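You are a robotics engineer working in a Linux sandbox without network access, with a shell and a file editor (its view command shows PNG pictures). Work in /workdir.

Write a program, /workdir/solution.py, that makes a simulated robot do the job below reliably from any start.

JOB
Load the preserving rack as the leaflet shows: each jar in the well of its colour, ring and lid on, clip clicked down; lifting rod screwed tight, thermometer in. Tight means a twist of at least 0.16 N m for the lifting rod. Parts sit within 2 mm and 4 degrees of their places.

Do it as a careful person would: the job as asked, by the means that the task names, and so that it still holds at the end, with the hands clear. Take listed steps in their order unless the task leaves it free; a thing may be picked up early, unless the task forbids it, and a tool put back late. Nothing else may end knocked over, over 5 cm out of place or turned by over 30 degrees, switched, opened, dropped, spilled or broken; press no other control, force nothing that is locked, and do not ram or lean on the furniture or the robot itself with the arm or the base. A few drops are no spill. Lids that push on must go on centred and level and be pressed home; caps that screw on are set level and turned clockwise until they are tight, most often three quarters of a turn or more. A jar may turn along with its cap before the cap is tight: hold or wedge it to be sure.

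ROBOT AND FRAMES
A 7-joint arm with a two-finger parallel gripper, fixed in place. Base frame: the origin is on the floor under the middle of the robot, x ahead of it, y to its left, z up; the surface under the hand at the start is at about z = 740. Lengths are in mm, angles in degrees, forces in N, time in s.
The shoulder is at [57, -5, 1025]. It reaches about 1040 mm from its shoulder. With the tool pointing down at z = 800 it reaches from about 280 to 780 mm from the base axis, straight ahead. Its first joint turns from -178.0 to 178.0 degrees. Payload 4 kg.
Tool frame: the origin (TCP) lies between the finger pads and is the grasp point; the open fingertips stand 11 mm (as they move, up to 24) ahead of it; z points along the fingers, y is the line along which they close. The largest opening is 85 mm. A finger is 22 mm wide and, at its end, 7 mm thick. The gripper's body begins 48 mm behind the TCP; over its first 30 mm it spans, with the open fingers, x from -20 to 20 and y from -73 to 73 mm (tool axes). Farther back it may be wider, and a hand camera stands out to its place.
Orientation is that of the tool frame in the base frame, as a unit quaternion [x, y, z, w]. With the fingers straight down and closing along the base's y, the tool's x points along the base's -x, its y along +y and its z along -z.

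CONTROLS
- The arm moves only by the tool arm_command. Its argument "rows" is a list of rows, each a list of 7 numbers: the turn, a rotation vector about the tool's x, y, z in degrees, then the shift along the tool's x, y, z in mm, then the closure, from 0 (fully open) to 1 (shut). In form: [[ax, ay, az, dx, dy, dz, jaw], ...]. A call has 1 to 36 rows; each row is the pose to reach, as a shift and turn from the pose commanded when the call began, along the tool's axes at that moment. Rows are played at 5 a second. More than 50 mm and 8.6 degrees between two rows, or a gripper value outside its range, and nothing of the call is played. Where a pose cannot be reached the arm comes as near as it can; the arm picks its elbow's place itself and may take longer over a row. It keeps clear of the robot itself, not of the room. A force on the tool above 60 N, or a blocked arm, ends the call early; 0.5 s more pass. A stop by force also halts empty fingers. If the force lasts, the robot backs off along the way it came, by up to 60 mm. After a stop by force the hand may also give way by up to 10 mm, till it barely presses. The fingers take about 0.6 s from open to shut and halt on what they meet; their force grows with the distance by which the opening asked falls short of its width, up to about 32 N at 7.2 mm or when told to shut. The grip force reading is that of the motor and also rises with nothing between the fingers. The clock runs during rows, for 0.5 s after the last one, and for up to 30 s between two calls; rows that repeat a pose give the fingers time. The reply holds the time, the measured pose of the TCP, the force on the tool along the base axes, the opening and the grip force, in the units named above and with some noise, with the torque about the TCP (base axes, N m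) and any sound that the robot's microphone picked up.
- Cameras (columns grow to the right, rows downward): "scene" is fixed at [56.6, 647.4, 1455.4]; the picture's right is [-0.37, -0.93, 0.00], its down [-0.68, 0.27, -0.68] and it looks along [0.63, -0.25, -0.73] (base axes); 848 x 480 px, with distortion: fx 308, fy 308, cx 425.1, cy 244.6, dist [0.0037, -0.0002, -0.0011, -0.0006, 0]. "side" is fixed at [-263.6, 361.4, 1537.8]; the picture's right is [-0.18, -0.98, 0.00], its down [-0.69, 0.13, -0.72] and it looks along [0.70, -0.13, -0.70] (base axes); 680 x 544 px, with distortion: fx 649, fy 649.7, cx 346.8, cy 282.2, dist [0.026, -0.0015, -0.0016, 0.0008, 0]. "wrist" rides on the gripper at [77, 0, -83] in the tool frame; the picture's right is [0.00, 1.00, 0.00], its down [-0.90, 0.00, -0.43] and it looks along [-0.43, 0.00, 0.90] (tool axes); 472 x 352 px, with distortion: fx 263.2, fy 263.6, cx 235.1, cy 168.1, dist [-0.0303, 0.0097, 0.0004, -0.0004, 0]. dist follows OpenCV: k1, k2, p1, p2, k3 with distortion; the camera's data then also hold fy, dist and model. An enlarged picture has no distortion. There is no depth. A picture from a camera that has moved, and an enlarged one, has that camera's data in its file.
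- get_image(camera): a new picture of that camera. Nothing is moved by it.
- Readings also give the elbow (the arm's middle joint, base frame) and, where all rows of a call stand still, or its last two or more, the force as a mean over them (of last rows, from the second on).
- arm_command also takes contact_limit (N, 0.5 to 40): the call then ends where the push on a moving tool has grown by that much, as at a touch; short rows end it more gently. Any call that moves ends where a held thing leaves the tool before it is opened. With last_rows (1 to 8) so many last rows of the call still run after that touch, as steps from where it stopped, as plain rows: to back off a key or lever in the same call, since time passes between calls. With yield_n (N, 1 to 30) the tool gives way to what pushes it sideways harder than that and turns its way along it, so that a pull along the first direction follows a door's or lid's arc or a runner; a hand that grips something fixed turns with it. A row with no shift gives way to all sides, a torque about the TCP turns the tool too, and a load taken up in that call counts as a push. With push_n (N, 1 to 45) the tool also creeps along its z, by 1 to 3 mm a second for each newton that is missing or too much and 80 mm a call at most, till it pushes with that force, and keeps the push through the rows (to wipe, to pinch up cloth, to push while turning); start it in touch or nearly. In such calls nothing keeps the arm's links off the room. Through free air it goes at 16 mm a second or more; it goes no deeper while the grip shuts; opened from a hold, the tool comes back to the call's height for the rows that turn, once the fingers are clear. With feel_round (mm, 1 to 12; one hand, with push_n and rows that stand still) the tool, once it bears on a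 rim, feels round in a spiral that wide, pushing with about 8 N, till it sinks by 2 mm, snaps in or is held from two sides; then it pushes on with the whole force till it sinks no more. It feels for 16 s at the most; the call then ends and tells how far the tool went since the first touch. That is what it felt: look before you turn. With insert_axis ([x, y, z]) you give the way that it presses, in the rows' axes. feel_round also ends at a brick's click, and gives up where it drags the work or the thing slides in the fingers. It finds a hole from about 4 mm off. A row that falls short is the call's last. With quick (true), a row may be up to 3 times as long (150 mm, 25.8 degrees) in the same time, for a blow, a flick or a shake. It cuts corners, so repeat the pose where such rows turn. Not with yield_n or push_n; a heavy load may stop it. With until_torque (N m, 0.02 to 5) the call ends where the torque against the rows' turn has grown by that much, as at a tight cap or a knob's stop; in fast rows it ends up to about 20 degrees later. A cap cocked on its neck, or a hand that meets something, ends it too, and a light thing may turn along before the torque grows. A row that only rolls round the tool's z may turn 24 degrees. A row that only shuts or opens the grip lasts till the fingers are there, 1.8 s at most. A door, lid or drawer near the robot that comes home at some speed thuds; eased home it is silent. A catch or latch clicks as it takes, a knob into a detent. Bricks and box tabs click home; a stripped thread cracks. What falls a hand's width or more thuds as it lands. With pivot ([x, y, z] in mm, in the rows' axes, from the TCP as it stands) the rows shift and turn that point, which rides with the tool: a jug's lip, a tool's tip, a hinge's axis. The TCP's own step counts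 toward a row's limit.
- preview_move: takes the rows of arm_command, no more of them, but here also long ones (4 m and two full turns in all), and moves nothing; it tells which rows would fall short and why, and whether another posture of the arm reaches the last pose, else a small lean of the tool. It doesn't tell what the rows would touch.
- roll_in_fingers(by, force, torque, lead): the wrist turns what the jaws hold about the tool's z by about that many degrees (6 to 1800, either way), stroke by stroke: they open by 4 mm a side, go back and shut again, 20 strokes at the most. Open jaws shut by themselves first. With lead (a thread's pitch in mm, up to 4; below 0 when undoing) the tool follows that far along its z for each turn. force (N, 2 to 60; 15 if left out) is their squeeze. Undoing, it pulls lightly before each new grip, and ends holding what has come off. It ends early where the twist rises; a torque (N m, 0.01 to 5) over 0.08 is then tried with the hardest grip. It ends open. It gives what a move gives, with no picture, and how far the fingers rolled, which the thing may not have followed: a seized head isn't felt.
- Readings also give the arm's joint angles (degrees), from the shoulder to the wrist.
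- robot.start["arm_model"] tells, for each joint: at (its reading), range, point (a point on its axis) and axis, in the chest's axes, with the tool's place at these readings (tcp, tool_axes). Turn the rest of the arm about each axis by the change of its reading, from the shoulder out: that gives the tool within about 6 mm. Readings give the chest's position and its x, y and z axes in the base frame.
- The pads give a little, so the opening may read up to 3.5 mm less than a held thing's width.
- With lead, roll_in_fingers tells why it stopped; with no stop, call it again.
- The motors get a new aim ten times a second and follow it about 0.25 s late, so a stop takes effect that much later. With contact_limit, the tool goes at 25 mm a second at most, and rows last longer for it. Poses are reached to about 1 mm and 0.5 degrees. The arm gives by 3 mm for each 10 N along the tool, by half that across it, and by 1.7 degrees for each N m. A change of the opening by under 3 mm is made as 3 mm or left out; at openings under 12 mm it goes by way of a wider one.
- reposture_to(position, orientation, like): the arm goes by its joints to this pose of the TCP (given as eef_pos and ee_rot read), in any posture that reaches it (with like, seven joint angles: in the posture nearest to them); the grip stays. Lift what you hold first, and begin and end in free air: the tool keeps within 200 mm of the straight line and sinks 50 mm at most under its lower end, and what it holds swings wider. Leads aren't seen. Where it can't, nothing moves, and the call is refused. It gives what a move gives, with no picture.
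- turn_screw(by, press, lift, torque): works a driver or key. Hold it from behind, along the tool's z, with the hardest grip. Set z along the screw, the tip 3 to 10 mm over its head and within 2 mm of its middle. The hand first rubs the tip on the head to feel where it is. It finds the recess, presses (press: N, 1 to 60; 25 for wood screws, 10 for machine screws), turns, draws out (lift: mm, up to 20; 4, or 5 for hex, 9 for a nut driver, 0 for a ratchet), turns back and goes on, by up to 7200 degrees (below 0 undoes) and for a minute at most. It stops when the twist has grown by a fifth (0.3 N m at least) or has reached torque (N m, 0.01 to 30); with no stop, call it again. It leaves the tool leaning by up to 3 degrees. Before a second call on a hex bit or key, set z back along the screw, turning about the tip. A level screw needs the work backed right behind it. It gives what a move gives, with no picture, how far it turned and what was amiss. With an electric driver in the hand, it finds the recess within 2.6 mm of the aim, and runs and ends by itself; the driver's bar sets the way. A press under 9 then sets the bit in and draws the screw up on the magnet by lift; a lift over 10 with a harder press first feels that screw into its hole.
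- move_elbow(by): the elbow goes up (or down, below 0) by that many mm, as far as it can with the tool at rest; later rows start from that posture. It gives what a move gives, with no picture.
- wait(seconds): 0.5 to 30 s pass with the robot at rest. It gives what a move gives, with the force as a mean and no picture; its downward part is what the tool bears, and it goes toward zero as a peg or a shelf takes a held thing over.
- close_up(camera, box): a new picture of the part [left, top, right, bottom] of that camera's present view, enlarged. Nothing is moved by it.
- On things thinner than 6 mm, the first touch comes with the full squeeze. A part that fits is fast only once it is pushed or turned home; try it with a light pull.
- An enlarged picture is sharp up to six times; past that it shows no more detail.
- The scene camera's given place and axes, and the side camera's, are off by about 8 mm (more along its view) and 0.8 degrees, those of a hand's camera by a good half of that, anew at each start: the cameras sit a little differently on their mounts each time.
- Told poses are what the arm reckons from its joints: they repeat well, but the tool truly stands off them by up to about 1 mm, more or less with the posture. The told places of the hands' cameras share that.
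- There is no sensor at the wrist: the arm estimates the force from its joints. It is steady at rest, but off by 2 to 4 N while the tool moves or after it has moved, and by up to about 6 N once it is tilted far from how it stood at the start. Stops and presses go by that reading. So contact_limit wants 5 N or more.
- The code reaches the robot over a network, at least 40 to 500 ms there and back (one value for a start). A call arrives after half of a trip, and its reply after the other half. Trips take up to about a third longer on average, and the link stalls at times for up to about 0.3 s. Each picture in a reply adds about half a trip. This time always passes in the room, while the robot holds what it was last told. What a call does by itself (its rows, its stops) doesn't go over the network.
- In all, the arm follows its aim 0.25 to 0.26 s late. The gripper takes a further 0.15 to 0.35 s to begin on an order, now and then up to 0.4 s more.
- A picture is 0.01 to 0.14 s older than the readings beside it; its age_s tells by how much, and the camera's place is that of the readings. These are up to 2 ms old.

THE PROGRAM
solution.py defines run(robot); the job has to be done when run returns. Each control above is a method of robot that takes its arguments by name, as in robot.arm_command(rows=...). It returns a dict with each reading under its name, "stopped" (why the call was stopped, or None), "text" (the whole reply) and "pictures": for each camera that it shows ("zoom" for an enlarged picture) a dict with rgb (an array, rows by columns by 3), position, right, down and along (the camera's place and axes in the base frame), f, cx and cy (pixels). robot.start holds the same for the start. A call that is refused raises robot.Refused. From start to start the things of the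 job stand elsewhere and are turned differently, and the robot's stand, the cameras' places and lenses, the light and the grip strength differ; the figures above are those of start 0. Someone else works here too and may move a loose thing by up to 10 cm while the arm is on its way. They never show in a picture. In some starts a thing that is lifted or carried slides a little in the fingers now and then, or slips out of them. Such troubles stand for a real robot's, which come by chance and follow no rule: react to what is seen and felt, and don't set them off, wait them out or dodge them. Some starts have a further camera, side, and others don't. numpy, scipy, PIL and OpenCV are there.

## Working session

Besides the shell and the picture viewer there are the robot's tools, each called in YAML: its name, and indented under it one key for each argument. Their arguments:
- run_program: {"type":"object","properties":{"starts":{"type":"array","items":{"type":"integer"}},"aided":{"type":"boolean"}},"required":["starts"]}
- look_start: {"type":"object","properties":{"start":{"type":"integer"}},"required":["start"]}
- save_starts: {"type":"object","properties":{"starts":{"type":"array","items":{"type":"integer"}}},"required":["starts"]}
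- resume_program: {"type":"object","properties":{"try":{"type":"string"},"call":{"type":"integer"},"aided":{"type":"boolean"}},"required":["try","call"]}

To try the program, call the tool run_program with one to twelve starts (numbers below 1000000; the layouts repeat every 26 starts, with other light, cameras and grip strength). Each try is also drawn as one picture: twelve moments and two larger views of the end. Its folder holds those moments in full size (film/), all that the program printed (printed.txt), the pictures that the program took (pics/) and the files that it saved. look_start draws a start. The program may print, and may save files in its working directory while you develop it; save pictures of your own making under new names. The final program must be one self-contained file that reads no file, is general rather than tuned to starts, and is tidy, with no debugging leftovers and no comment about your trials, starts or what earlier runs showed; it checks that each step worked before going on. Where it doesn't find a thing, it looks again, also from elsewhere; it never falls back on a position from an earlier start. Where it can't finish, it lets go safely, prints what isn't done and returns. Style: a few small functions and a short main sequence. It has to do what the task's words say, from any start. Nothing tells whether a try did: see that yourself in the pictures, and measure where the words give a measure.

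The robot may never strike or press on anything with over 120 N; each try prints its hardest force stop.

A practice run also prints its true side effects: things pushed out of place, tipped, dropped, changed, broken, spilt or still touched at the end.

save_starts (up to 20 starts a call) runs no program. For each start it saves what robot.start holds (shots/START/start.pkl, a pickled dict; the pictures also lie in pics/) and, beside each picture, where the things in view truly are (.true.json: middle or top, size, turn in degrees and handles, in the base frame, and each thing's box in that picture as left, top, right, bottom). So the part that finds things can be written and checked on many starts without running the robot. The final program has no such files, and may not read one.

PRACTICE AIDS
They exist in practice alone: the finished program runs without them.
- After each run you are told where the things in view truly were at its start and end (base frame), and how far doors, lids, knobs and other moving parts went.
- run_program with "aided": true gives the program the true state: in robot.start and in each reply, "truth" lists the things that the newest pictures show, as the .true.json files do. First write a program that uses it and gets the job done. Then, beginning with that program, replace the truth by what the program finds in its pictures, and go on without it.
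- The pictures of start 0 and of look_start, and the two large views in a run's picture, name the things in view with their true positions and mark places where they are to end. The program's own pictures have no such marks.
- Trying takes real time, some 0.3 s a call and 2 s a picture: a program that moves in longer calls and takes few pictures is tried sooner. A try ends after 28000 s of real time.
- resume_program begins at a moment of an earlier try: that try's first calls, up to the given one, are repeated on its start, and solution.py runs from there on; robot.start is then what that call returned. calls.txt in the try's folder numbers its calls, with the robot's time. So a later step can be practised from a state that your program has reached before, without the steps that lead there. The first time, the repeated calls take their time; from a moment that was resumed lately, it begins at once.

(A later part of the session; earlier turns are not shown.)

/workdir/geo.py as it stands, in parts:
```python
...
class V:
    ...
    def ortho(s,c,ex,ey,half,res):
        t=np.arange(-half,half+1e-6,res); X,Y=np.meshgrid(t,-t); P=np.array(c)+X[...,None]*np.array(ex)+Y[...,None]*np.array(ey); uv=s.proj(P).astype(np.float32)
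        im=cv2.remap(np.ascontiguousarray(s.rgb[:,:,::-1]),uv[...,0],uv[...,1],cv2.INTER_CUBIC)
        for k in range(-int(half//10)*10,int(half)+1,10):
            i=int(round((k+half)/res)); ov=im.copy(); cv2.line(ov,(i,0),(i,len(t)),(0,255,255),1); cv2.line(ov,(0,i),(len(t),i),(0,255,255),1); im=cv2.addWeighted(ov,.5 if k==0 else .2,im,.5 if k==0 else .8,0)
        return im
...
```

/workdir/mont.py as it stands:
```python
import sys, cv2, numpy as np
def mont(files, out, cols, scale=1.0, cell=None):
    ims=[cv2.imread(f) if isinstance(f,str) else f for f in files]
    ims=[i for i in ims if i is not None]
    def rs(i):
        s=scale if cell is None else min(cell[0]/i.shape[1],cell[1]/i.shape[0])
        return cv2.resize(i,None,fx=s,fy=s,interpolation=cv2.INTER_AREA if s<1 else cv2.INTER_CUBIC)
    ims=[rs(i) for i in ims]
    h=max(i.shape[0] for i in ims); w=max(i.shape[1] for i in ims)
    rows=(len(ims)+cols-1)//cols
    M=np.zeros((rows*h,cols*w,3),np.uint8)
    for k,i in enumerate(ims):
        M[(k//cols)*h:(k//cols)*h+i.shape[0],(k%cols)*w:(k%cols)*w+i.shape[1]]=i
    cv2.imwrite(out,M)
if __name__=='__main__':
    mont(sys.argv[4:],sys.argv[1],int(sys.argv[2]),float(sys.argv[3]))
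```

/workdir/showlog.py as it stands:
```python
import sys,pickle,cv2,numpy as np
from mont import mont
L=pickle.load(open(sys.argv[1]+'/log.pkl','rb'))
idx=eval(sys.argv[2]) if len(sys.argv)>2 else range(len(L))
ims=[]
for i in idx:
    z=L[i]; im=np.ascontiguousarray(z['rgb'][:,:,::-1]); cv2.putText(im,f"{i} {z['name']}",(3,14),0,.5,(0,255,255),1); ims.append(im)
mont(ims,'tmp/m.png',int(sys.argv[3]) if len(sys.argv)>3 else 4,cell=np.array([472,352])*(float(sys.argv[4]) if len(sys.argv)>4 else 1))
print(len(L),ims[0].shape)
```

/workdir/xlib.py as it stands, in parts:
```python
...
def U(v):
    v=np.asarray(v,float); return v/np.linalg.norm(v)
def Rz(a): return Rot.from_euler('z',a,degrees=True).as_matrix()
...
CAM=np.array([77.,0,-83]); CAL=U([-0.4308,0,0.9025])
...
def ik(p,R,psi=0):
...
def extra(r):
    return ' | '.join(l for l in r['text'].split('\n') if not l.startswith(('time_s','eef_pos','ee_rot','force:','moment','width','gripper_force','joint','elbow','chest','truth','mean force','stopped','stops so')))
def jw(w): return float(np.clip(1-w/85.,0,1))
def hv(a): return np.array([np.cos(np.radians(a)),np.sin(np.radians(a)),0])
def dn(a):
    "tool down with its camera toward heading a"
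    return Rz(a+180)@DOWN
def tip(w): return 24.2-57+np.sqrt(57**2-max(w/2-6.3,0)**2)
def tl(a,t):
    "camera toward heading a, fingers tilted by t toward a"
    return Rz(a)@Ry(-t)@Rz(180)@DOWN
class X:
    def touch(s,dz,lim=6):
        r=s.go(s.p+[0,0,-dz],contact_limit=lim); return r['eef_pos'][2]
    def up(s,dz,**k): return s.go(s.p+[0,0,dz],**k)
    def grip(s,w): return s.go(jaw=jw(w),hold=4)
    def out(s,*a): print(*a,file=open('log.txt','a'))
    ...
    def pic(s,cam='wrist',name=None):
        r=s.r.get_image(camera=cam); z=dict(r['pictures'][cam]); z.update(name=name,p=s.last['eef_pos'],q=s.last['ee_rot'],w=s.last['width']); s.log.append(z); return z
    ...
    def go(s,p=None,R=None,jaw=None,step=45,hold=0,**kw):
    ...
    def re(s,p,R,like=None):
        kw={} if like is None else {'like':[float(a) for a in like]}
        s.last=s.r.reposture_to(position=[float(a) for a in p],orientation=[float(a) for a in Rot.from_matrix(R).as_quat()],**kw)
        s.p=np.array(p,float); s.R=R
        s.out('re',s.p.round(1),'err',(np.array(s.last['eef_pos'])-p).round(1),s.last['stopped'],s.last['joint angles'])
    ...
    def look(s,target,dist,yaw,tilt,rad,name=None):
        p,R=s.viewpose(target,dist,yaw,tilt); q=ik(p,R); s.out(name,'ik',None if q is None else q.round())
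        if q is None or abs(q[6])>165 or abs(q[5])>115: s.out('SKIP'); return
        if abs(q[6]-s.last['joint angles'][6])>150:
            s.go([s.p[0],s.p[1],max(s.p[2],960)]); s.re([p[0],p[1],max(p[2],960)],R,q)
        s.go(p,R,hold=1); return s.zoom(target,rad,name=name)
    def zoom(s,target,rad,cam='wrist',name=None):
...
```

resume_program:
  try: "011_start0"
  call: 103
  aided: true

```text
start 0: the program ran to its end; ended at 295 s after 83 calls; force stops 0; side effects: none; picture: runs/012_start0/film.png
truly, at the start (base frame, mm): preserving rack middle [580.0, 321.0, 766.0], turned -135.0 degrees; green baby food jar middle [394.0, 202.0, 772.0], turned -27.0 degrees; rubber sealing ring middle [360.0, 507.0, 756.0], turned 45.0 degrees; glass jar lid middle [801.0, -76.0, 746.0], turned -119.0 degrees; orange baby food jar middle [347.0, 367.0, 772.0], turned -107.0 degrees; rubber sealing ring middle [427.0, 440.0, 756.0], turned 45.0 degrees; glass jar lid middle [491.0, 163.0, 746.0], turned 41.0 degrees; yellow baby food jar middle [224.0, 386.0, 772.0], turned -76.0 degrees; rubber sealing ring middle [421.0, 568.0, 756.0], turned 45.0 degrees; glass jar lid middle [600.0, 61.0, 746.0], turned 22.0 degrees; purple baby food jar middle [235.0, 531.0, 772.0], turned 174.0 degrees; rubber sealing ring middle [488.0, 501.0, 756.0], turned 45.0 degrees; glass jar lid middle [691.0, -48.0, 746.0], turned -134.0 degrees; preserving thermometer middle [995.0, 109.0, 752.0], turned 42.0 degrees; spring clip middle [864.0, 33.0, 748.0], turned -69.0 degrees; spring clip middle [675.0, 171.0, 748.0], turned 86.0 degrees
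truly, at the end (base frame, mm): preserving rack middle [580.0, 321.0, 766.0], turned -135.0 degrees; green baby food jar middle [580.0, 387.0, 779.0], turned -27.0 degrees; rubber sealing ring middle [510.0, 326.0, 804.0], turned -134.0 degrees; glass jar lid middle [801.0, -76.0, 746.0], turned -119.0 degrees; orange baby food jar middle [515.0, 322.0, 779.0], turned -106.0 degrees; rubber sealing ring middle [427.0, 441.0, 756.0], turned 45.0 degrees; glass jar lid middle [514.0, 322.0, 811.0], turned -3.0 degrees; yellow baby food jar middle [581.0, 255.0, 779.0], turned -76.0 degrees; rubber sealing ring middle [421.0, 568.0, 756.0], turned 45.0 degrees; glass jar lid middle [600.0, 61.0, 746.0], turned 22.0 degrees; purple baby food jar middle [647.0, 321.0, 779.0], turned 174.0 degrees; rubber sealing ring middle [488.0, 502.0, 756.0], turned 44.0 degrees; glass jar lid middle [691.0, -48.0, 746.0], turned -134.0 degrees; preserving thermometer middle [995.0, 109.0, 752.0], turned 42.0 degrees; spring clip middle [864.0, 33.0, 748.0], turned -69.0 degrees; spring clip middle [515.0, 322.0, 810.0], turned 45.0 degrees
```

```bash
cd /workdir; d=$(ls -d runs/* | tail -1); cut -c1-200 $d/log.txt; python3 showlog.py $d "range(len(L))" 4 0.8; tail -1 $d/calls.txt
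```

```text
go [227. 359. 795.] err [-0.5 -0.9  0.7] [-0.3  0.   0.1] F [0.0, 0.9, 0.1] w 52.8 31.6  
go [580.4 254.2 790. ] err [-0.3  0.  12.7] [-0.3  0.   0.1] F [-0.4, -0.4, -0.7] w 52.8 31.8 stopped in row 1: TOUCH; cmd line 
go [580.1 254.2 802.7] err [0. 0. 0.] [0. 0. 0.] F [-0.1, -0.2, -0.7] w 68.0 0.1  
go [491. 163. 763.] err [-0.1 -0.3 -0.4] [ 0.1 -0.   0.1] F [-0.9, 0.3, -0.7] w 53.6 31.0  
go [513.9 320.7 815. ] err [ 0.2  0.  12.9] [ 0.   0.  -0.2] F [-1.7, 0.4, 0.8] w 53.6 31.2 stopped in row 1: TOUCH; cmd line 
go [514.1 320.7 827.9] err [0. 0. 0.] [ 0.1 -0.  -0. ] F [-1.4, 0.4, 0.5] w 68.8 0.0  
   TRUTH glass jar lid [514.0, 321.0, 811.0] [54.0, 54.0, 12.0] -4.0 0 [805.0, 817.0]
   TRUTH rubber sealing ring [511.0, 325.0, 804.0] [53.0, 63.0, 2.0] -135.0 0 [803.0, 805.0]
go [675. 171. 762.] err [-0.4  0.1 -1. ] [ 0.2 -0.2  0. ] F [-0.2, -0.2, -0.5] w 61.6 31.7  
go [430. 190. 755.] err [-0.3 -0.2  5.4] [-0.2  0.3  0.3] F [-1.6, 0.4, 1.3] w 61.2 31.3 stopped in row 1: TOUCH; cmd line 
go [429.7 189.8 760.4] err [0.2 0.  0. ] [ 0.1 -0.   0. ] F [-1.5, 0.6, 1.4] w 71.6 0.0  
   TRUTH spring clip [430.0, 190.0, 748.0] [62.0, 16.0, 38.0] -111.0 90 [740.0, 756.0]
go [422.9 192.6 762.6] err [-0.4  0.1 -0.1] [ 0.1  0.1 -0.1] F [0.5, -0.1, 1.3] w 61.2 31.6  
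   TRUTH spring clip [430.0, 190.0, 848.0] [62.0, 16.0, 38.0] -111.0 90 [840.0, 856.0]
[53.30880624 57.15367856 -0.         91.27530132 36.72677292 68.10192602
 26.28076147]
go [426.2 204.1 760.5] err [-0.6  0.1  6.8] [-0. -0. -0.] F [0.4, 2.3, 3.3] w 61.2 31.6 stopped in row 1: TOUCH; cmd line 
   TRUTH spring clip [429.0, 190.0, 760.0] [62.0, 16.0, 38.0] 15.0 1 [740.0, 779.0]
go [425.6 204.2 767.3] err [0.2 0.1 0.1] [0. 0. 0.] F [1.0, 2.4, 2.3] w 74.8 0.1  
   TRUTH spring clip [429.0, 191.0, 759.0] [62.0, 16.0, 38.0] 15.0 0 [740.0, 778.0]
go [430. 190. 794.] err [ 0.4  0.  -0.6] [-0.1 -0.  -0.3] F [-0.6, 0.0, 0.1] w 16.0 31.9  
   TRUTH spring clip [429.0, 190.0, 860.0] [62.0, 16.0, 38.0] 15.0 0 [840.0, 879.0]
go [513.9 320.7 836. ] err [-0.2  0.8  9.5] [-0.   0.1 -0.2] F [0.9, 0.1, 0.4] w 16.0 31.6 stopped in row 1: TOUCH; cmd line 
   TRUTH spring clip [513.0, 321.0, 811.0] [62.0, 16.0, 38.0] 45.0 0 [792.0, 831.0]
go [513.7 321.5 843.5] err [0.2 0.1 2. ] [-0.  -0.   0.1] F [0.4, -0.2, 3.1] w 16.0 32.3  
go [513.7 321.5 841.5] err [0.5 0.3 3.9] [0. 0. 0.] F [-0.6, -0.7, 6.5] w 16.0 31.5  
go [513.7 321.5 839.5] err [0.5 0.1 6. ] [-0.   0.1 -0. ] F [-0.9, -0.3, 9.3] w 16.0 31.7  
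go [513.7 321.5 837.5] err [0.6 0.2 7.9] [-0.1  0.2 -0. ] F [-1.7, -0.7, 12.7] w 16.0 31.5  
go [513.7 321.5 835.5] err [1.  0.5 9.8] [-0.1  0.2 -0. ] F [-2.3, -1.1, 15.7] w 16.0 31.5  
go [513.7 321.5 833.5] err [ 1.3  0.7 11.5] [-0.   0.4  0. ] F [-2.7, -1.8, 18.2] w 16.0 31.9  
go [513.7 321.5 831.5] err [ 1.3  0.8 13. ] [0.  0.3 0. ] F [-2.7, -1.0, 19.6] w 16.0 32.1  heard: snap
go [513.7 321.5 829.5] err [ 1.5  1.  15. ] [-0.   0.4  0. ] F [-3.5, -1.7, 24.0] w 16.0 31.7  
go [513.7 321.5 827.5] err [ 1.7  1.1 16.9] [-0.1  0.5  0. ] F [-4.4, -2.5, 27.5] w 16.0 31.2  
go [513.7 321.5 825.5] err [ 1.8  1.1 18.8] [-0.   0.6  0. ] F [-5.8, -3.1, 30.7] w 16.0 31.8  
go [513.7 321.5 823.5] err [ 1.8  1.  20.6] [-0.1  0.8  0. ] F [-6.6, -3.7, 32.4] w 16.0 31.5  
go [513.7 321.5 821.5] err [ 2.   1.2 21.8] [-0.1  0.8  0. ] F [-7.3, -5.2, 34.4] w 16.0 31.9  
   TRUTH spring clip [515.0, 322.0, 810.0] [62.0, 16.0, 38.0] 45.0 0 [791.0, 829.0]
go [513.7 321.5 821.5] err [ 1.8  1.2 21.8] [0.  0.9 0. ] F [0.4, -0.8, 0.3] w 34.8 0.0  
go [513.7 321.5 871.5] err [ 0.4 -0.6  0.5] [ 0.1 -0.2  0. ] F [0.3, -1.0, -0.4] w 34.8 0.0  
   TRUTH spring clip [515.0, 322.0, 810.0] [62.0, 16.0, 38.0] 45.0 0 [791.0, 829.0]
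   TRUTH glass jar lid [514.0, 322.0, 811.0] [54.0, 54.0, 12.0] -3.0 0 [805.0, 817.0]
8 (351, 472, 3)
186 295.0 s close_up
```

View /workdir/tmp/m.png

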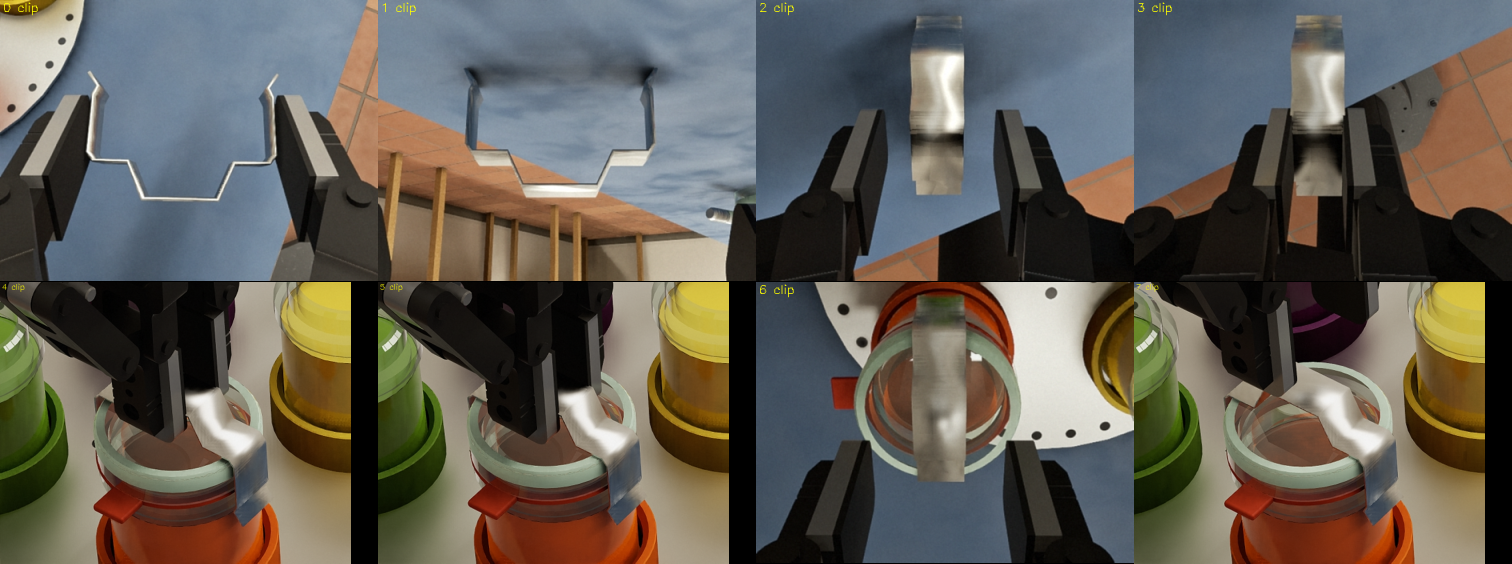

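```bash
cd /workdir; cat xlib.py head.txt > solution.py; cat >> solution.py <<'E'
def main(x,robot):
    C=np.array([580.6,321.0,0]); x.up(40)
    k=np.array([669.2,7.6+.8,757]); t=np.array([553.2,58.9+.8,759.4]); h=U(k-t); a=np.degrees(np.arctan2(h[1],h[0]))
    g=k-30*h; g[2]=0
    x.go(g+[0,0,900],dn(a),jaw=jw(25)); x.go(g+[0,0,772]); x.grip(0); x.up(140)
    S=np.array([330,360,0])
    x.go(S+[0,0,900],dn(80)); x.go(S+[0,0,900],dn(160)); x.go(S+[0,0,780]); x.touch(20,5); x.grip(25); x.up(100)
    x.go(S+[0,0,900],dn(70)); x.go(S+[0,0,900],dn(-20)); x.look(S+hv(-20)*25+[0,0,750],200,160,0,80,'rod'); x.look(S+hv(-20)*25+[0,0,750],200,230,0,80,'rod')
    K=S+hv(160)*30+[0,0,755.5]
    x.go(S+[0,0,900],dn(-20)); R=tl(-20,45); p=K+[0,0,-13]-tip(31)*R[:,2]+11*R[:,0]
    x.go(p-70*R[:,2],R,jaw=jw(50)); x.go(p,hold=1); x.grip(0); x.up(100); x.pic(name='held'); x.zoom(K+hv(-20)*100+[0,0,90],40,name='held'); x.zoom(K+hv(-20)*50+[0,0,100],90,'side',name='held')
    x.out('K in tool',R.T@(K-p))
    x.go([450,300,1000],dn(-20)); x.go([480,300,1020],dn(60)); x.go([500,300,1020],dn(130))
    A=Rot.from_rotvec(np.radians(84.8)*hv(70)).as_matrix(); R2=Rz(150)@A@R; off=Rz(150)@A@(p-K); x.out(ik(C+off+[0,0,900],R2))
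    x.go(C+off+[0,0,1000],R2); x.go(C+off+[0,0,766+127+8],hold=2); x.pic(name='over'); x.zoom(C+[0,0,770],25,name='over'); x.zoom(C+[0,0,830],90,'side',name='over'); x.zoom(C+[0,0,830],90,'scene',name='over')
E
```

```text
(no output)
```

resume_program:
  try: "012_start0"
  call: 186
  aided: true

```text
start 0: the program ran to its end; ended at 346 s after 34 calls; force stops 0; side effects: pres rod is still touched; picture: runs/013_start0/film.png
truly, at the start (base frame, mm): preserving rack middle [580.0, 321.0, 766.0], turned -135.0 degrees; green baby food jar middle [394.0, 202.0, 772.0], turned -27.0 degrees; rubber sealing ring middle [360.0, 507.0, 756.0], turned 45.0 degrees; glass jar lid middle [801.0, -76.0, 746.0], turned -119.0 degrees; orange baby food jar middle [347.0, 367.0, 772.0], turned -107.0 degrees; rubber sealing ring middle [427.0, 440.0, 756.0], turned 45.0 degrees; glass jar lid middle [491.0, 163.0, 746.0], turned 41.0 degrees; yellow baby food jar middle [224.0, 386.0, 772.0], turned -76.0 degrees; rubber sealing ring middle [421.0, 568.0, 756.0], turned 45.0 degrees; glass jar lid middle [600.0, 61.0, 746.0], turned 22.0 degrees; purple baby food jar middle [235.0, 531.0, 772.0], turned 174.0 degrees; rubber sealing ring middle [488.0, 501.0, 756.0], turned 45.0 degrees; glass jar lid middle [691.0, -48.0, 746.0], turned -134.0 degrees; preserving thermometer middle [995.0, 109.0, 752.0], turned 42.0 degrees; spring clip middle [864.0, 33.0, 748.0], turned -69.0 degrees; spring clip middle [675.0, 171.0, 748.0], turned 86.0 degrees
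truly, at the end (base frame, mm): preserving rack middle [580.0, 321.0, 766.0], turned -135.0 degrees; green baby food jar middle [580.0, 387.0, 779.0], turned -27.0 degrees; rubber sealing ring middle [510.0, 326.0, 804.0], turned -136.0 degrees; glass jar lid middle [801.0, -76.0, 746.0], turned -119.0 degrees; orange baby food jar middle [514.0, 322.0, 779.0], turned -107.0 degrees; rubber sealing ring middle [427.0, 441.0, 756.0], turned 45.0 degrees; glass jar lid middle [513.0, 323.0, 811.0], turned -4.0 degrees; yellow baby food jar middle [581.0, 255.0, 779.0], turned -76.0 degrees; rubber sealing ring middle [421.0, 568.0, 756.0], turned 45.0 degrees; glass jar lid middle [600.0, 61.0, 746.0], turned 22.0 degrees; purple baby food jar middle [647.0, 321.0, 779.0], turned 174.0 degrees; rubber sealing ring middle [488.0, 502.0, 756.0], turned 44.0 degrees; glass jar lid middle [691.0, -48.0, 746.0], turned -134.0 degrees; preserving thermometer middle [995.0, 109.0, 752.0], turned 42.0 degrees; spring clip middle [864.0, 33.0, 748.0], turned -69.0 degrees; spring clip middle [514.0, 322.0, 810.0], turned 45.0 degrees
```

```bash
cd /workdir; d=$(ls -d runs/* | tail -1); cut -c1-200 $d/log.txt; python3 showlog.py $d "range(len(L))" 5 0.8; tail -1 $d/calls.txt
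```

```text
go [641.8  20.5 772. ] err [-0.4  0.2 -0.1] [ 0.1 -0.2 -0.2] F [-0.6, 1.6, 0.5] w 7.6 31.7  
go [330. 360. 760.] err [-0.3 -0.1 11.4] [ 0.   0.  -0.2] F [0.1, 0.3, -1.5] w 7.6 31.8 stopped in row 1: TOUCH; cmd line 
go [329.7 359.9 771.4] err [0.  0.1 0.2] [0. 0. 0.] F [0.2, 0.4, -1.2] w 25.6 0.0  
rod ik [  72.   35.    0.  108.   38.   45. -120.]
rod ik [  50.   24.   -0.  133.  178.    3. -178.]
SKIP
go [293.5 373.3 766.9] err [0.2 0.4 0.5] [-0.1  0.3  0.2] F [0.5, 1.3, 3.5] w 31.2 31.9  
K in tool [-1.80761184e+00 -1.22943242e-16  1.42602562e+01]
[51.20687063 52.28529422 -0.         63.10990833 40.03428363 77.46122031
 65.20269419]
8 (351, 472, 3)
220 346.4 s close_up
```

View /workdir/tmp/m.png

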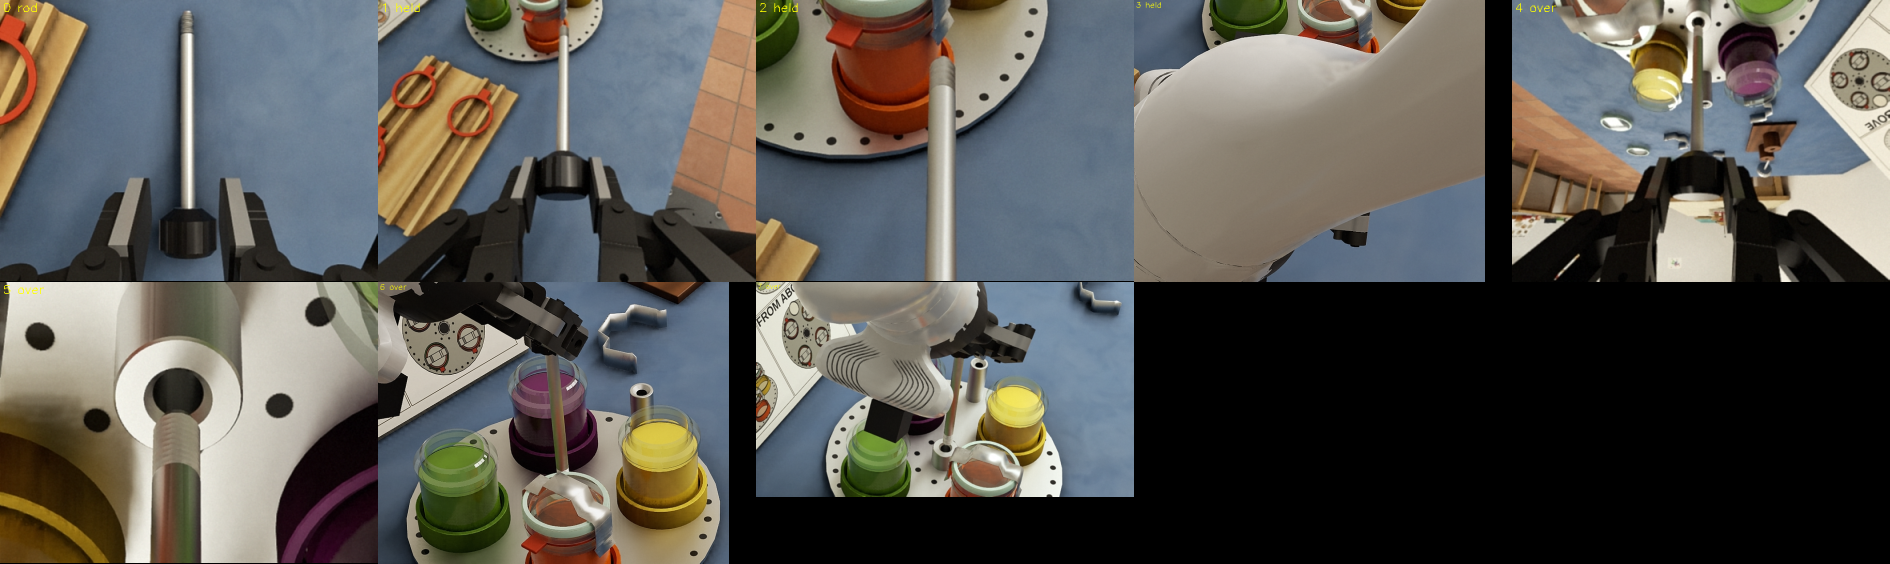

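```bash
cd /workdir; cat xlib.py head.txt > solution.py; cat >> solution.py <<'E'
def main(x,robot):
    C=np.array([580.6,321.0,0]); x.verbose=True; x.jaw=1.0
    z0=x.p[2]; x.touch(30,6); x.zoom(C+[0,0,770],25,name='in'); x.out('sunk',z0-x.p[2]-8)
    x.up(-5,hold=2); x.zoom(C+[0,0,770],25,name='in'); x.up(4)
    x.grip(38); x.zoom(C+[0,0,830],90,'side',name='free'); x.grip(60); x.go(x.p-50*x.R[:,2]); x.zoom(C+[0,0,830],90,'side',name='free')
    x.up(60); x.go(C+[0,0,990],dn(130)); x.go(C+[0,0,990],dn(30)); x.zoom(C+[0,0,890],40,name='top'); x.go(C+[0,0,902]); x.zoom(C+[0,0,890],40,name='top')
    for i in range(4):
        r=robot.roll_in_fingers(by=720,force=15,torque=0.25,lead=1.5); x.out(r['eef_pos'],r['moment'],r['width'],r['stopped'],extra(r),r['time_s'],r['joint angles']); x.last=r
        x.zoom(C+[0,0,830],90,'side',name='roll')
E
```

```text
(no output)
```

resume_program:
  try: "013_start0"
  call: 220
  aided: true

```text
start 0: the program ran to its end; ended at 557 s after 25 calls; force stops 0; side effects: none; picture: runs/014_start0/film.png
truly, at the start (base frame, mm): preserving rack middle [580.0, 321.0, 766.0], turned -135.0 degrees; green baby food jar middle [394.0, 202.0, 772.0], turned -27.0 degrees; rubber sealing ring middle [360.0, 507.0, 756.0], turned 45.0 degrees; glass jar lid middle [801.0, -76.0, 746.0], turned -119.0 degrees; orange baby food jar middle [347.0, 367.0, 772.0], turned -107.0 degrees; rubber sealing ring middle [427.0, 440.0, 756.0], turned 45.0 degrees; glass jar lid middle [491.0, 163.0, 746.0], turned 41.0 degrees; yellow baby food jar middle [224.0, 386.0, 772.0], turned -76.0 degrees; rubber sealing ring middle [421.0, 568.0, 756.0], turned 45.0 degrees; glass jar lid middle [600.0, 61.0, 746.0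], turned 22.0 degrees; purple baby food jar middle [235.0, 531.0, 772.0], turned 174.0 degrees; rubber sealing ring middle [488.0, 501.0, 756.0], turned 45.0 degrees; glass jar lid middle [691.0, -48.0, 746.0], turned -134.0 degrees; preserving thermometer middle [995.0, 109.0, 752.0], turned 42.0 degrees; spring clip middle [864.0, 33.0, 748.0], turned -69.0 degrees; spring clip middle [675.0, 171.0, 748.0], turned 86.0 degrees
truly, at the end (base frame, mm): preserving rack middle [580.0, 321.0, 766.0], turned -135.0 degrees; green baby food jar middle [580.0, 387.0, 779.0], turned -27.0 degrees; rubber sealing ring middle [510.0, 326.0, 804.0], turned -136.0 degrees; glass jar lid middle [801.0, -76.0, 746.0], turned -119.0 degrees; orange baby food jar middle [514.0, 322.0, 779.0], turned -107.0 degrees; rubber sealing ring middle [427.0, 441.0, 756.0], turned 45.0 degrees; glass jar lid middle [513.0, 323.0, 811.0], turned -4.0 degrees; yellow baby food jar middle [581.0, 255.0, 779.0], turned -76.0 degrees; rubber sealing ring middle [421.0, 568.0, 756.0], turned 45.0 degrees; glass jar lid middle [600.0, 61.0, 746.0], turned 22.0 degrees; purple baby food jar middle [647.0, 321.0, 779.0], turned 174.0 degrees; rubber sealing ring middle [488.0, 502.0, 756.0], turned 44.0 degrees; glass jar lid middle [691.0, -48.0, 746.0], turned -134.0 degrees; preserving thermometer middle [995.0, 109.0, 752.0], turned 42.0 degrees; spring clip middle [864.0, 33.0, 748.0], turned -69.0 degrees; spring clip middle [514.0, 322.0, 810.0], turned 45.0 degrees
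```

```bash
cd /workdir; d=$(ls -d runs/* | tail -1); cut -c1-500 $d/log.txt; python3 showlog.py $d "range(len(L))" 5 0.8; tail -1 $d/calls.txt
```

```text
go [573.9 329.  881. ] err [ 0.3 -1.2 19.8] [-0.1 -0.1  0.1] F [-0.4, 2.8, 1.6] w 31.6 31.2 stopped in row 1: TOUCH; cmd line 
sunk 2.2000000000000455
go [574.2 327.8 895.8] err [-0.1  0.1  5. ] [ 0.2 -0.   0.2] F [-0.6, 1.7, 7.8] w 31.6 31.4  
go [574.2 327.8 899.8] err [-0.1  0.1  1. ] [0. 0. 0.] F [1.4, 2.1, 2.9] w 31.6 31.0  
go [574.2 327.8 899.8] err [-1.2  0.7 -0.1] [ 0.1 -0.  -0.1] F [0.0, 0.4, 1.2] w 38.4 0.0  
go [574.2 327.8 899.8] err [-1.2  0.6 -0.2] [ 0.1 -0.  -0.1] F [0.2, 0.6, 1.5] w 60.4 0.0  
go [553.6 352.3 938.2] err [-0.4  0.9  0.2] [ 0.1 -0.  -0.1] F [0.9, 0.5, 0.7] w 60.4 0.0  
go [553.6 352.3 998.2] err [-0.3  1.   0.1] [ 0.1  0.2 -0.1] F [-0.9, 0.7, -0.3] w 60.4 0.1  
go [580.6 321.  990. ] err [-0.4  0.9  0.7] [0.  0.4 0.1] F [0.2, -0.1, 1.1] w 60.4 0.0  
go [580.6 321.  990. ] err [-0.3  0.5 -0.2] [ 0.2  0.1 -0. ] F [0.2, 1.6, 0.2] w 60.4 0.2  
go [580.6 321.  902. ] err [-0.2  0.9 -0.3] [ 0.1  0.  -0.2] F [0.9, 0.5, 1.3] w 60.4 0.1  
[580.8, 320.6, 900.3] [-0.27, 0.03, -0.1] 47.6 None fingers rolled: 720.0 | strokes: 6 423.6 [26.4, 49.4, -11.7, 58.2, 9.0, 74.0, -6.5]
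[580.9, 320.7, 898.3] [-0.33, 0.25, 0.11] 47.6 None fingers rolled: 720.0 | strokes: 6 484.3 [27.9, 50.0, -8.3, 56.8, 6.2, 75.4, -4.9]
[580.6, 321.0, 897.1] [-0.08, -0.23, -0.03] 47.6 the twist at the wrist rose to the torque asked for fingers rolled: 672.0 | strokes: 6 544.0 [39.0, 49.7, 17.6, 58.4, -13.9, 75.2, -105.2]
[580.5, 321.0, 897.5] [0.21, -0.15, 0.06] 47.6 the twist at the wrist rose to the torque asked for fingers rolled: 1.0 | strokes: 2 556.4 [39.4, 49.3, 18.4, 59.2, -14.5, 74.5, -108.3]
10 (351, 472, 3)
245 556.5 s close_up
```

View /workdir/tmp/m.png

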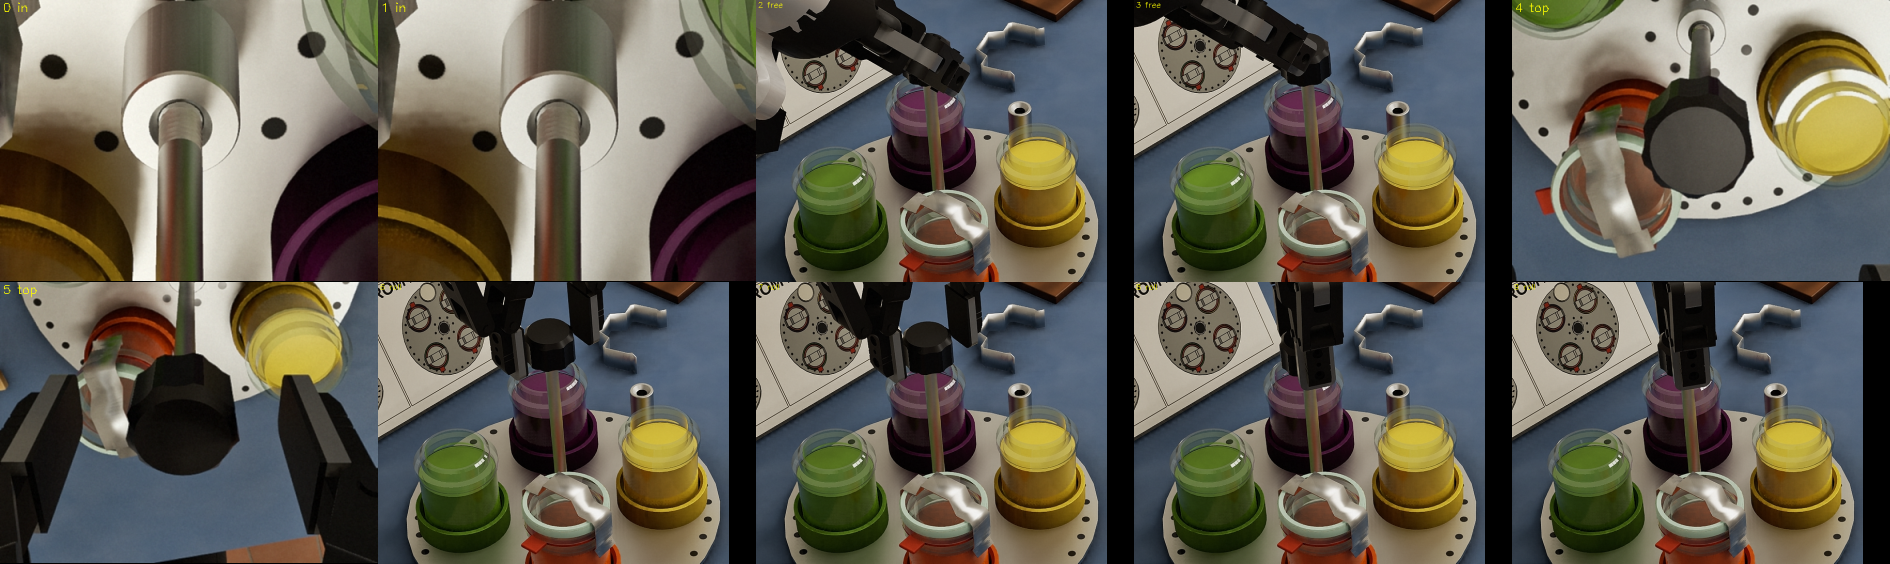

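```bash
cd /workdir; cat xlib.py head.txt > solution.py; cat >> solution.py <<'E'
def main(x,robot):
    p=np.array([360,250,960.]); d=U(p+[70,-10,70]-np.array([-263.6,361.4,1537.8])); side=U(np.cross([0,0,1],d)); z=np.cross(side,d)
    z=z if z[2]<0 else -z
    for k,(xx,w) in enumerate(((side,85),(d,85),(d,15),(d,55))):
        R=np.array([xx,np.cross(z,xx),z]).T
        if k<2: x.re(p,R,ik(p,R))
        x.grip(w); x.zoom(p-80*z,125,'side',name='hand')
    x.re([500,150,1000],dn(10),ik([500,150,1000],dn(10))); x.grip(85)
    x.look([870,130,770],280,185,-15,90,'stand'); x.look([870,130,770],280,140,-15,90,'stand'); x.look([870,130,770],280,185,-40,90,'stand')
    for tgt,yaw,t in (([995,109,752],7,55),([995,109,752],-20,62),([995,109,752],30,62),([870,130,770],10,65)):
        R=tl(yaw,t); p=np.array(tgt)-R@CAL*270-R@CAM; x.out(ik(p,R)); x.go(p,R,hold=1); x.zoom(tgt,80,name='th')
    x.go([560,200,1000],dn(20))
    for a in (20,45):
        x.go(np.array([60,0,1020])+480*hv(a),tl(a,65)); x.pic(name='leaf')
E
```

```text
(no output)
```

run_program:
  starts: [0]
  aided: true

```text
start 0: the program ran to its end; ended at 49 s after 29 calls; force stops 0; side effects: none; picture: runs/015_start0/film.png
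truly, at the start (base frame, mm): preserving rack middle [580.0, 321.0, 766.0], turned -135.0 degrees; green baby food jar middle [394.0, 202.0, 772.0], turned -27.0 degrees; rubber sealing ring middle [360.0, 507.0, 756.0], turned 45.0 degrees; glass jar lid middle [801.0, -76.0, 746.0], turned -119.0 degrees; orange baby food jar middle [347.0, 367.0, 772.0], turned -107.0 degrees; rubber sealing ring middle [427.0, 440.0, 756.0], turned 45.0 degrees; glass jar lid middle [491.0, 163.0, 746.0], turned 41.0 degrees; yellow baby food jar middle [224.0, 386.0, 772.0], turned -76.0 degrees; rubber sealing ring middle [421.0, 568.0, 756.0], turned 45.0 degrees; glass jar lid middle [600.0, 61.0, 746.0], turned 22.0 degrees; purple baby food jar middle [235.0, 531.0, 772.0], turned 174.0 degrees; rubber sealing ring middle [488.0, 501.0, 756.0], turned 45.0 degrees; glass jar lid middle [691.0, -48.0, 746.0], turned -134.0 degrees; preserving thermometer middle [995.0, 109.0, 752.0], turned 42.0 degrees; spring clip middle [864.0, 33.0, 748.0], turned -69.0 degrees; spring clip middle [675.0, 171.0, 748.0], turned 86.0 degrees
truly, at the end (base frame, mm): preserving rack middle [580.0, 321.0, 766.0], turned -135.0 degrees; green baby food jar middle [394.0, 202.0, 772.0], turned -27.0 degrees; rubber sealing ring middle [360.0, 507.0, 756.0], turned 45.0 degrees; glass jar lid middle [801.0, -76.0, 746.0], turned -119.0 degrees; orange baby food jar middle [347.0, 367.0, 772.0], turned -107.0 degrees; rubber sealing ring middle [427.0, 440.0, 756.0], turned 45.0 degrees; glass jar lid middle [491.0, 163.0, 746.0], turned 41.0 degrees; yellow baby food jar middle [224.0, 386.0, 772.0], turned -76.0 degrees; rubber sealing ring middle [421.0, 568.0, 756.0], turned 45.0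 degrees; glass jar lid middle [600.0, 61.0, 746.0], turned 22.0 degrees; purple baby food jar middle [235.0, 531.0, 772.0], turned 174.0 degrees; rubber sealing ring middle [488.0, 501.0, 756.0], turned 45.0 degrees; glass jar lid middle [691.0, -48.0, 746.0], turned -134.0 degrees; preserving thermometer middle [995.0, 109.0, 752.0], turned 42.0 degrees; spring clip middle [864.0, 33.0, 748.0], turned -69.0 degrees; spring clip middle [675.0, 171.0, 748.0], turned 86.0 degrees
```

```bash
cd /workdir; d=$(ls -d runs/* | tail -1); cut -c1-200 $d/log.txt; python3 showlog.py $d "range(4,len(L))" 4 1; cat > g2.py <<E
from geo import *
from mont import mont
L=pickle.load(open('$d/log.pkl','rb')); ims=[]
for k,z in enumerate(L[:4]):
    R=Rot.from_quat(z['q']).as_matrix(); ims.append(V(z).ortho(z['p']-80*R[:,2],R[:,0] if k==0 else R[:,1],-R[:,2],120,.5))
mont(ims,'tmp/m2.png',4)
E
python3 g2.py
```

```text
re [360. 250. 960.] err [0.1 0.  0.1] None [23.0, 36.5, -2.6, 82.3, -18.2, 91.2, 59.4]
go [360. 250. 960.] err [ 0.2 -0.2  0.1] [-0.3 -0.  -0.2] F [-1.3, 0.7, -0.8] w 85.2 0.1  
re [360. 250. 960.] err [ 0.5 -0.4  0.2] None [24.3, 36.7, 0.0, 82.2, -19.4, 92.0, -29.6]
go [360. 250. 960.] err [ 0.5 -0.4  0.1] [ 0.  -0.2 -0. ] F [-0.1, 0.0, -1.1] w 85.2 0.0  
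go [360. 250. 960.] err [ 0.5 -0.4  0.1] [ 0.  -0.2 -0. ] F [-0.1, -0.1, -1.1] w 14.4 0.1  
go [360. 250. 960.] err [ 0.5 -0.4  0.1] [ 0.  -0.2 -0. ] F [0.1, -0.1, -1.0] w 54.4 0.0  
re [ 500.  150. 1000.] err [ 0.1 -0.2  0. ] None [18.8, 23.4, 0.1, 85.3, 0.1, 71.2, -8.5]
go [ 500.  150. 1000.] err [ 0.2 -0.4 -0.2] [-0.2 -0.  -0.2] F [-2.1, -0.4, -1.7] w 85.2 0.0  
stand ik [ 11.  42.   0.  82.  14.  16. -19.]
stand ik [ 27.  60.  -0.  43.  41.  66. -81.]
stand ik [  13.   48.   -0.  115.  170.   48. -177.]
SKIP
[   6.42973024   55.24034529   -0.           76.92227617 -176.25805942
    7.17642834  176.61439134]
[ 2.35169962e+01  6.33320526e+01  6.36110936e-15  6.77067583e+01
  9.62224183e+01  3.77033995e+01 -1.21872502e+02]
[  -8.58919084   61.72334725   -0.           71.89967857 -103.90005744
   34.564703    127.26412194]
[   8.23886771   48.50783321   -0.          113.75839484 -177.82714032
   47.27639894  179.26989432]
go [ 399.4  339.4 1020. ] err [  96.3 -148.6    1.2] [-19.2  -0.4   9. ] F [1.0, -0.7, -0.4] w 85.2 0.0  out of reach, approached as far as the arm can: row 1 (row 1: joint 4 at its end (1 is at the s
12 (351, 472, 3)
```

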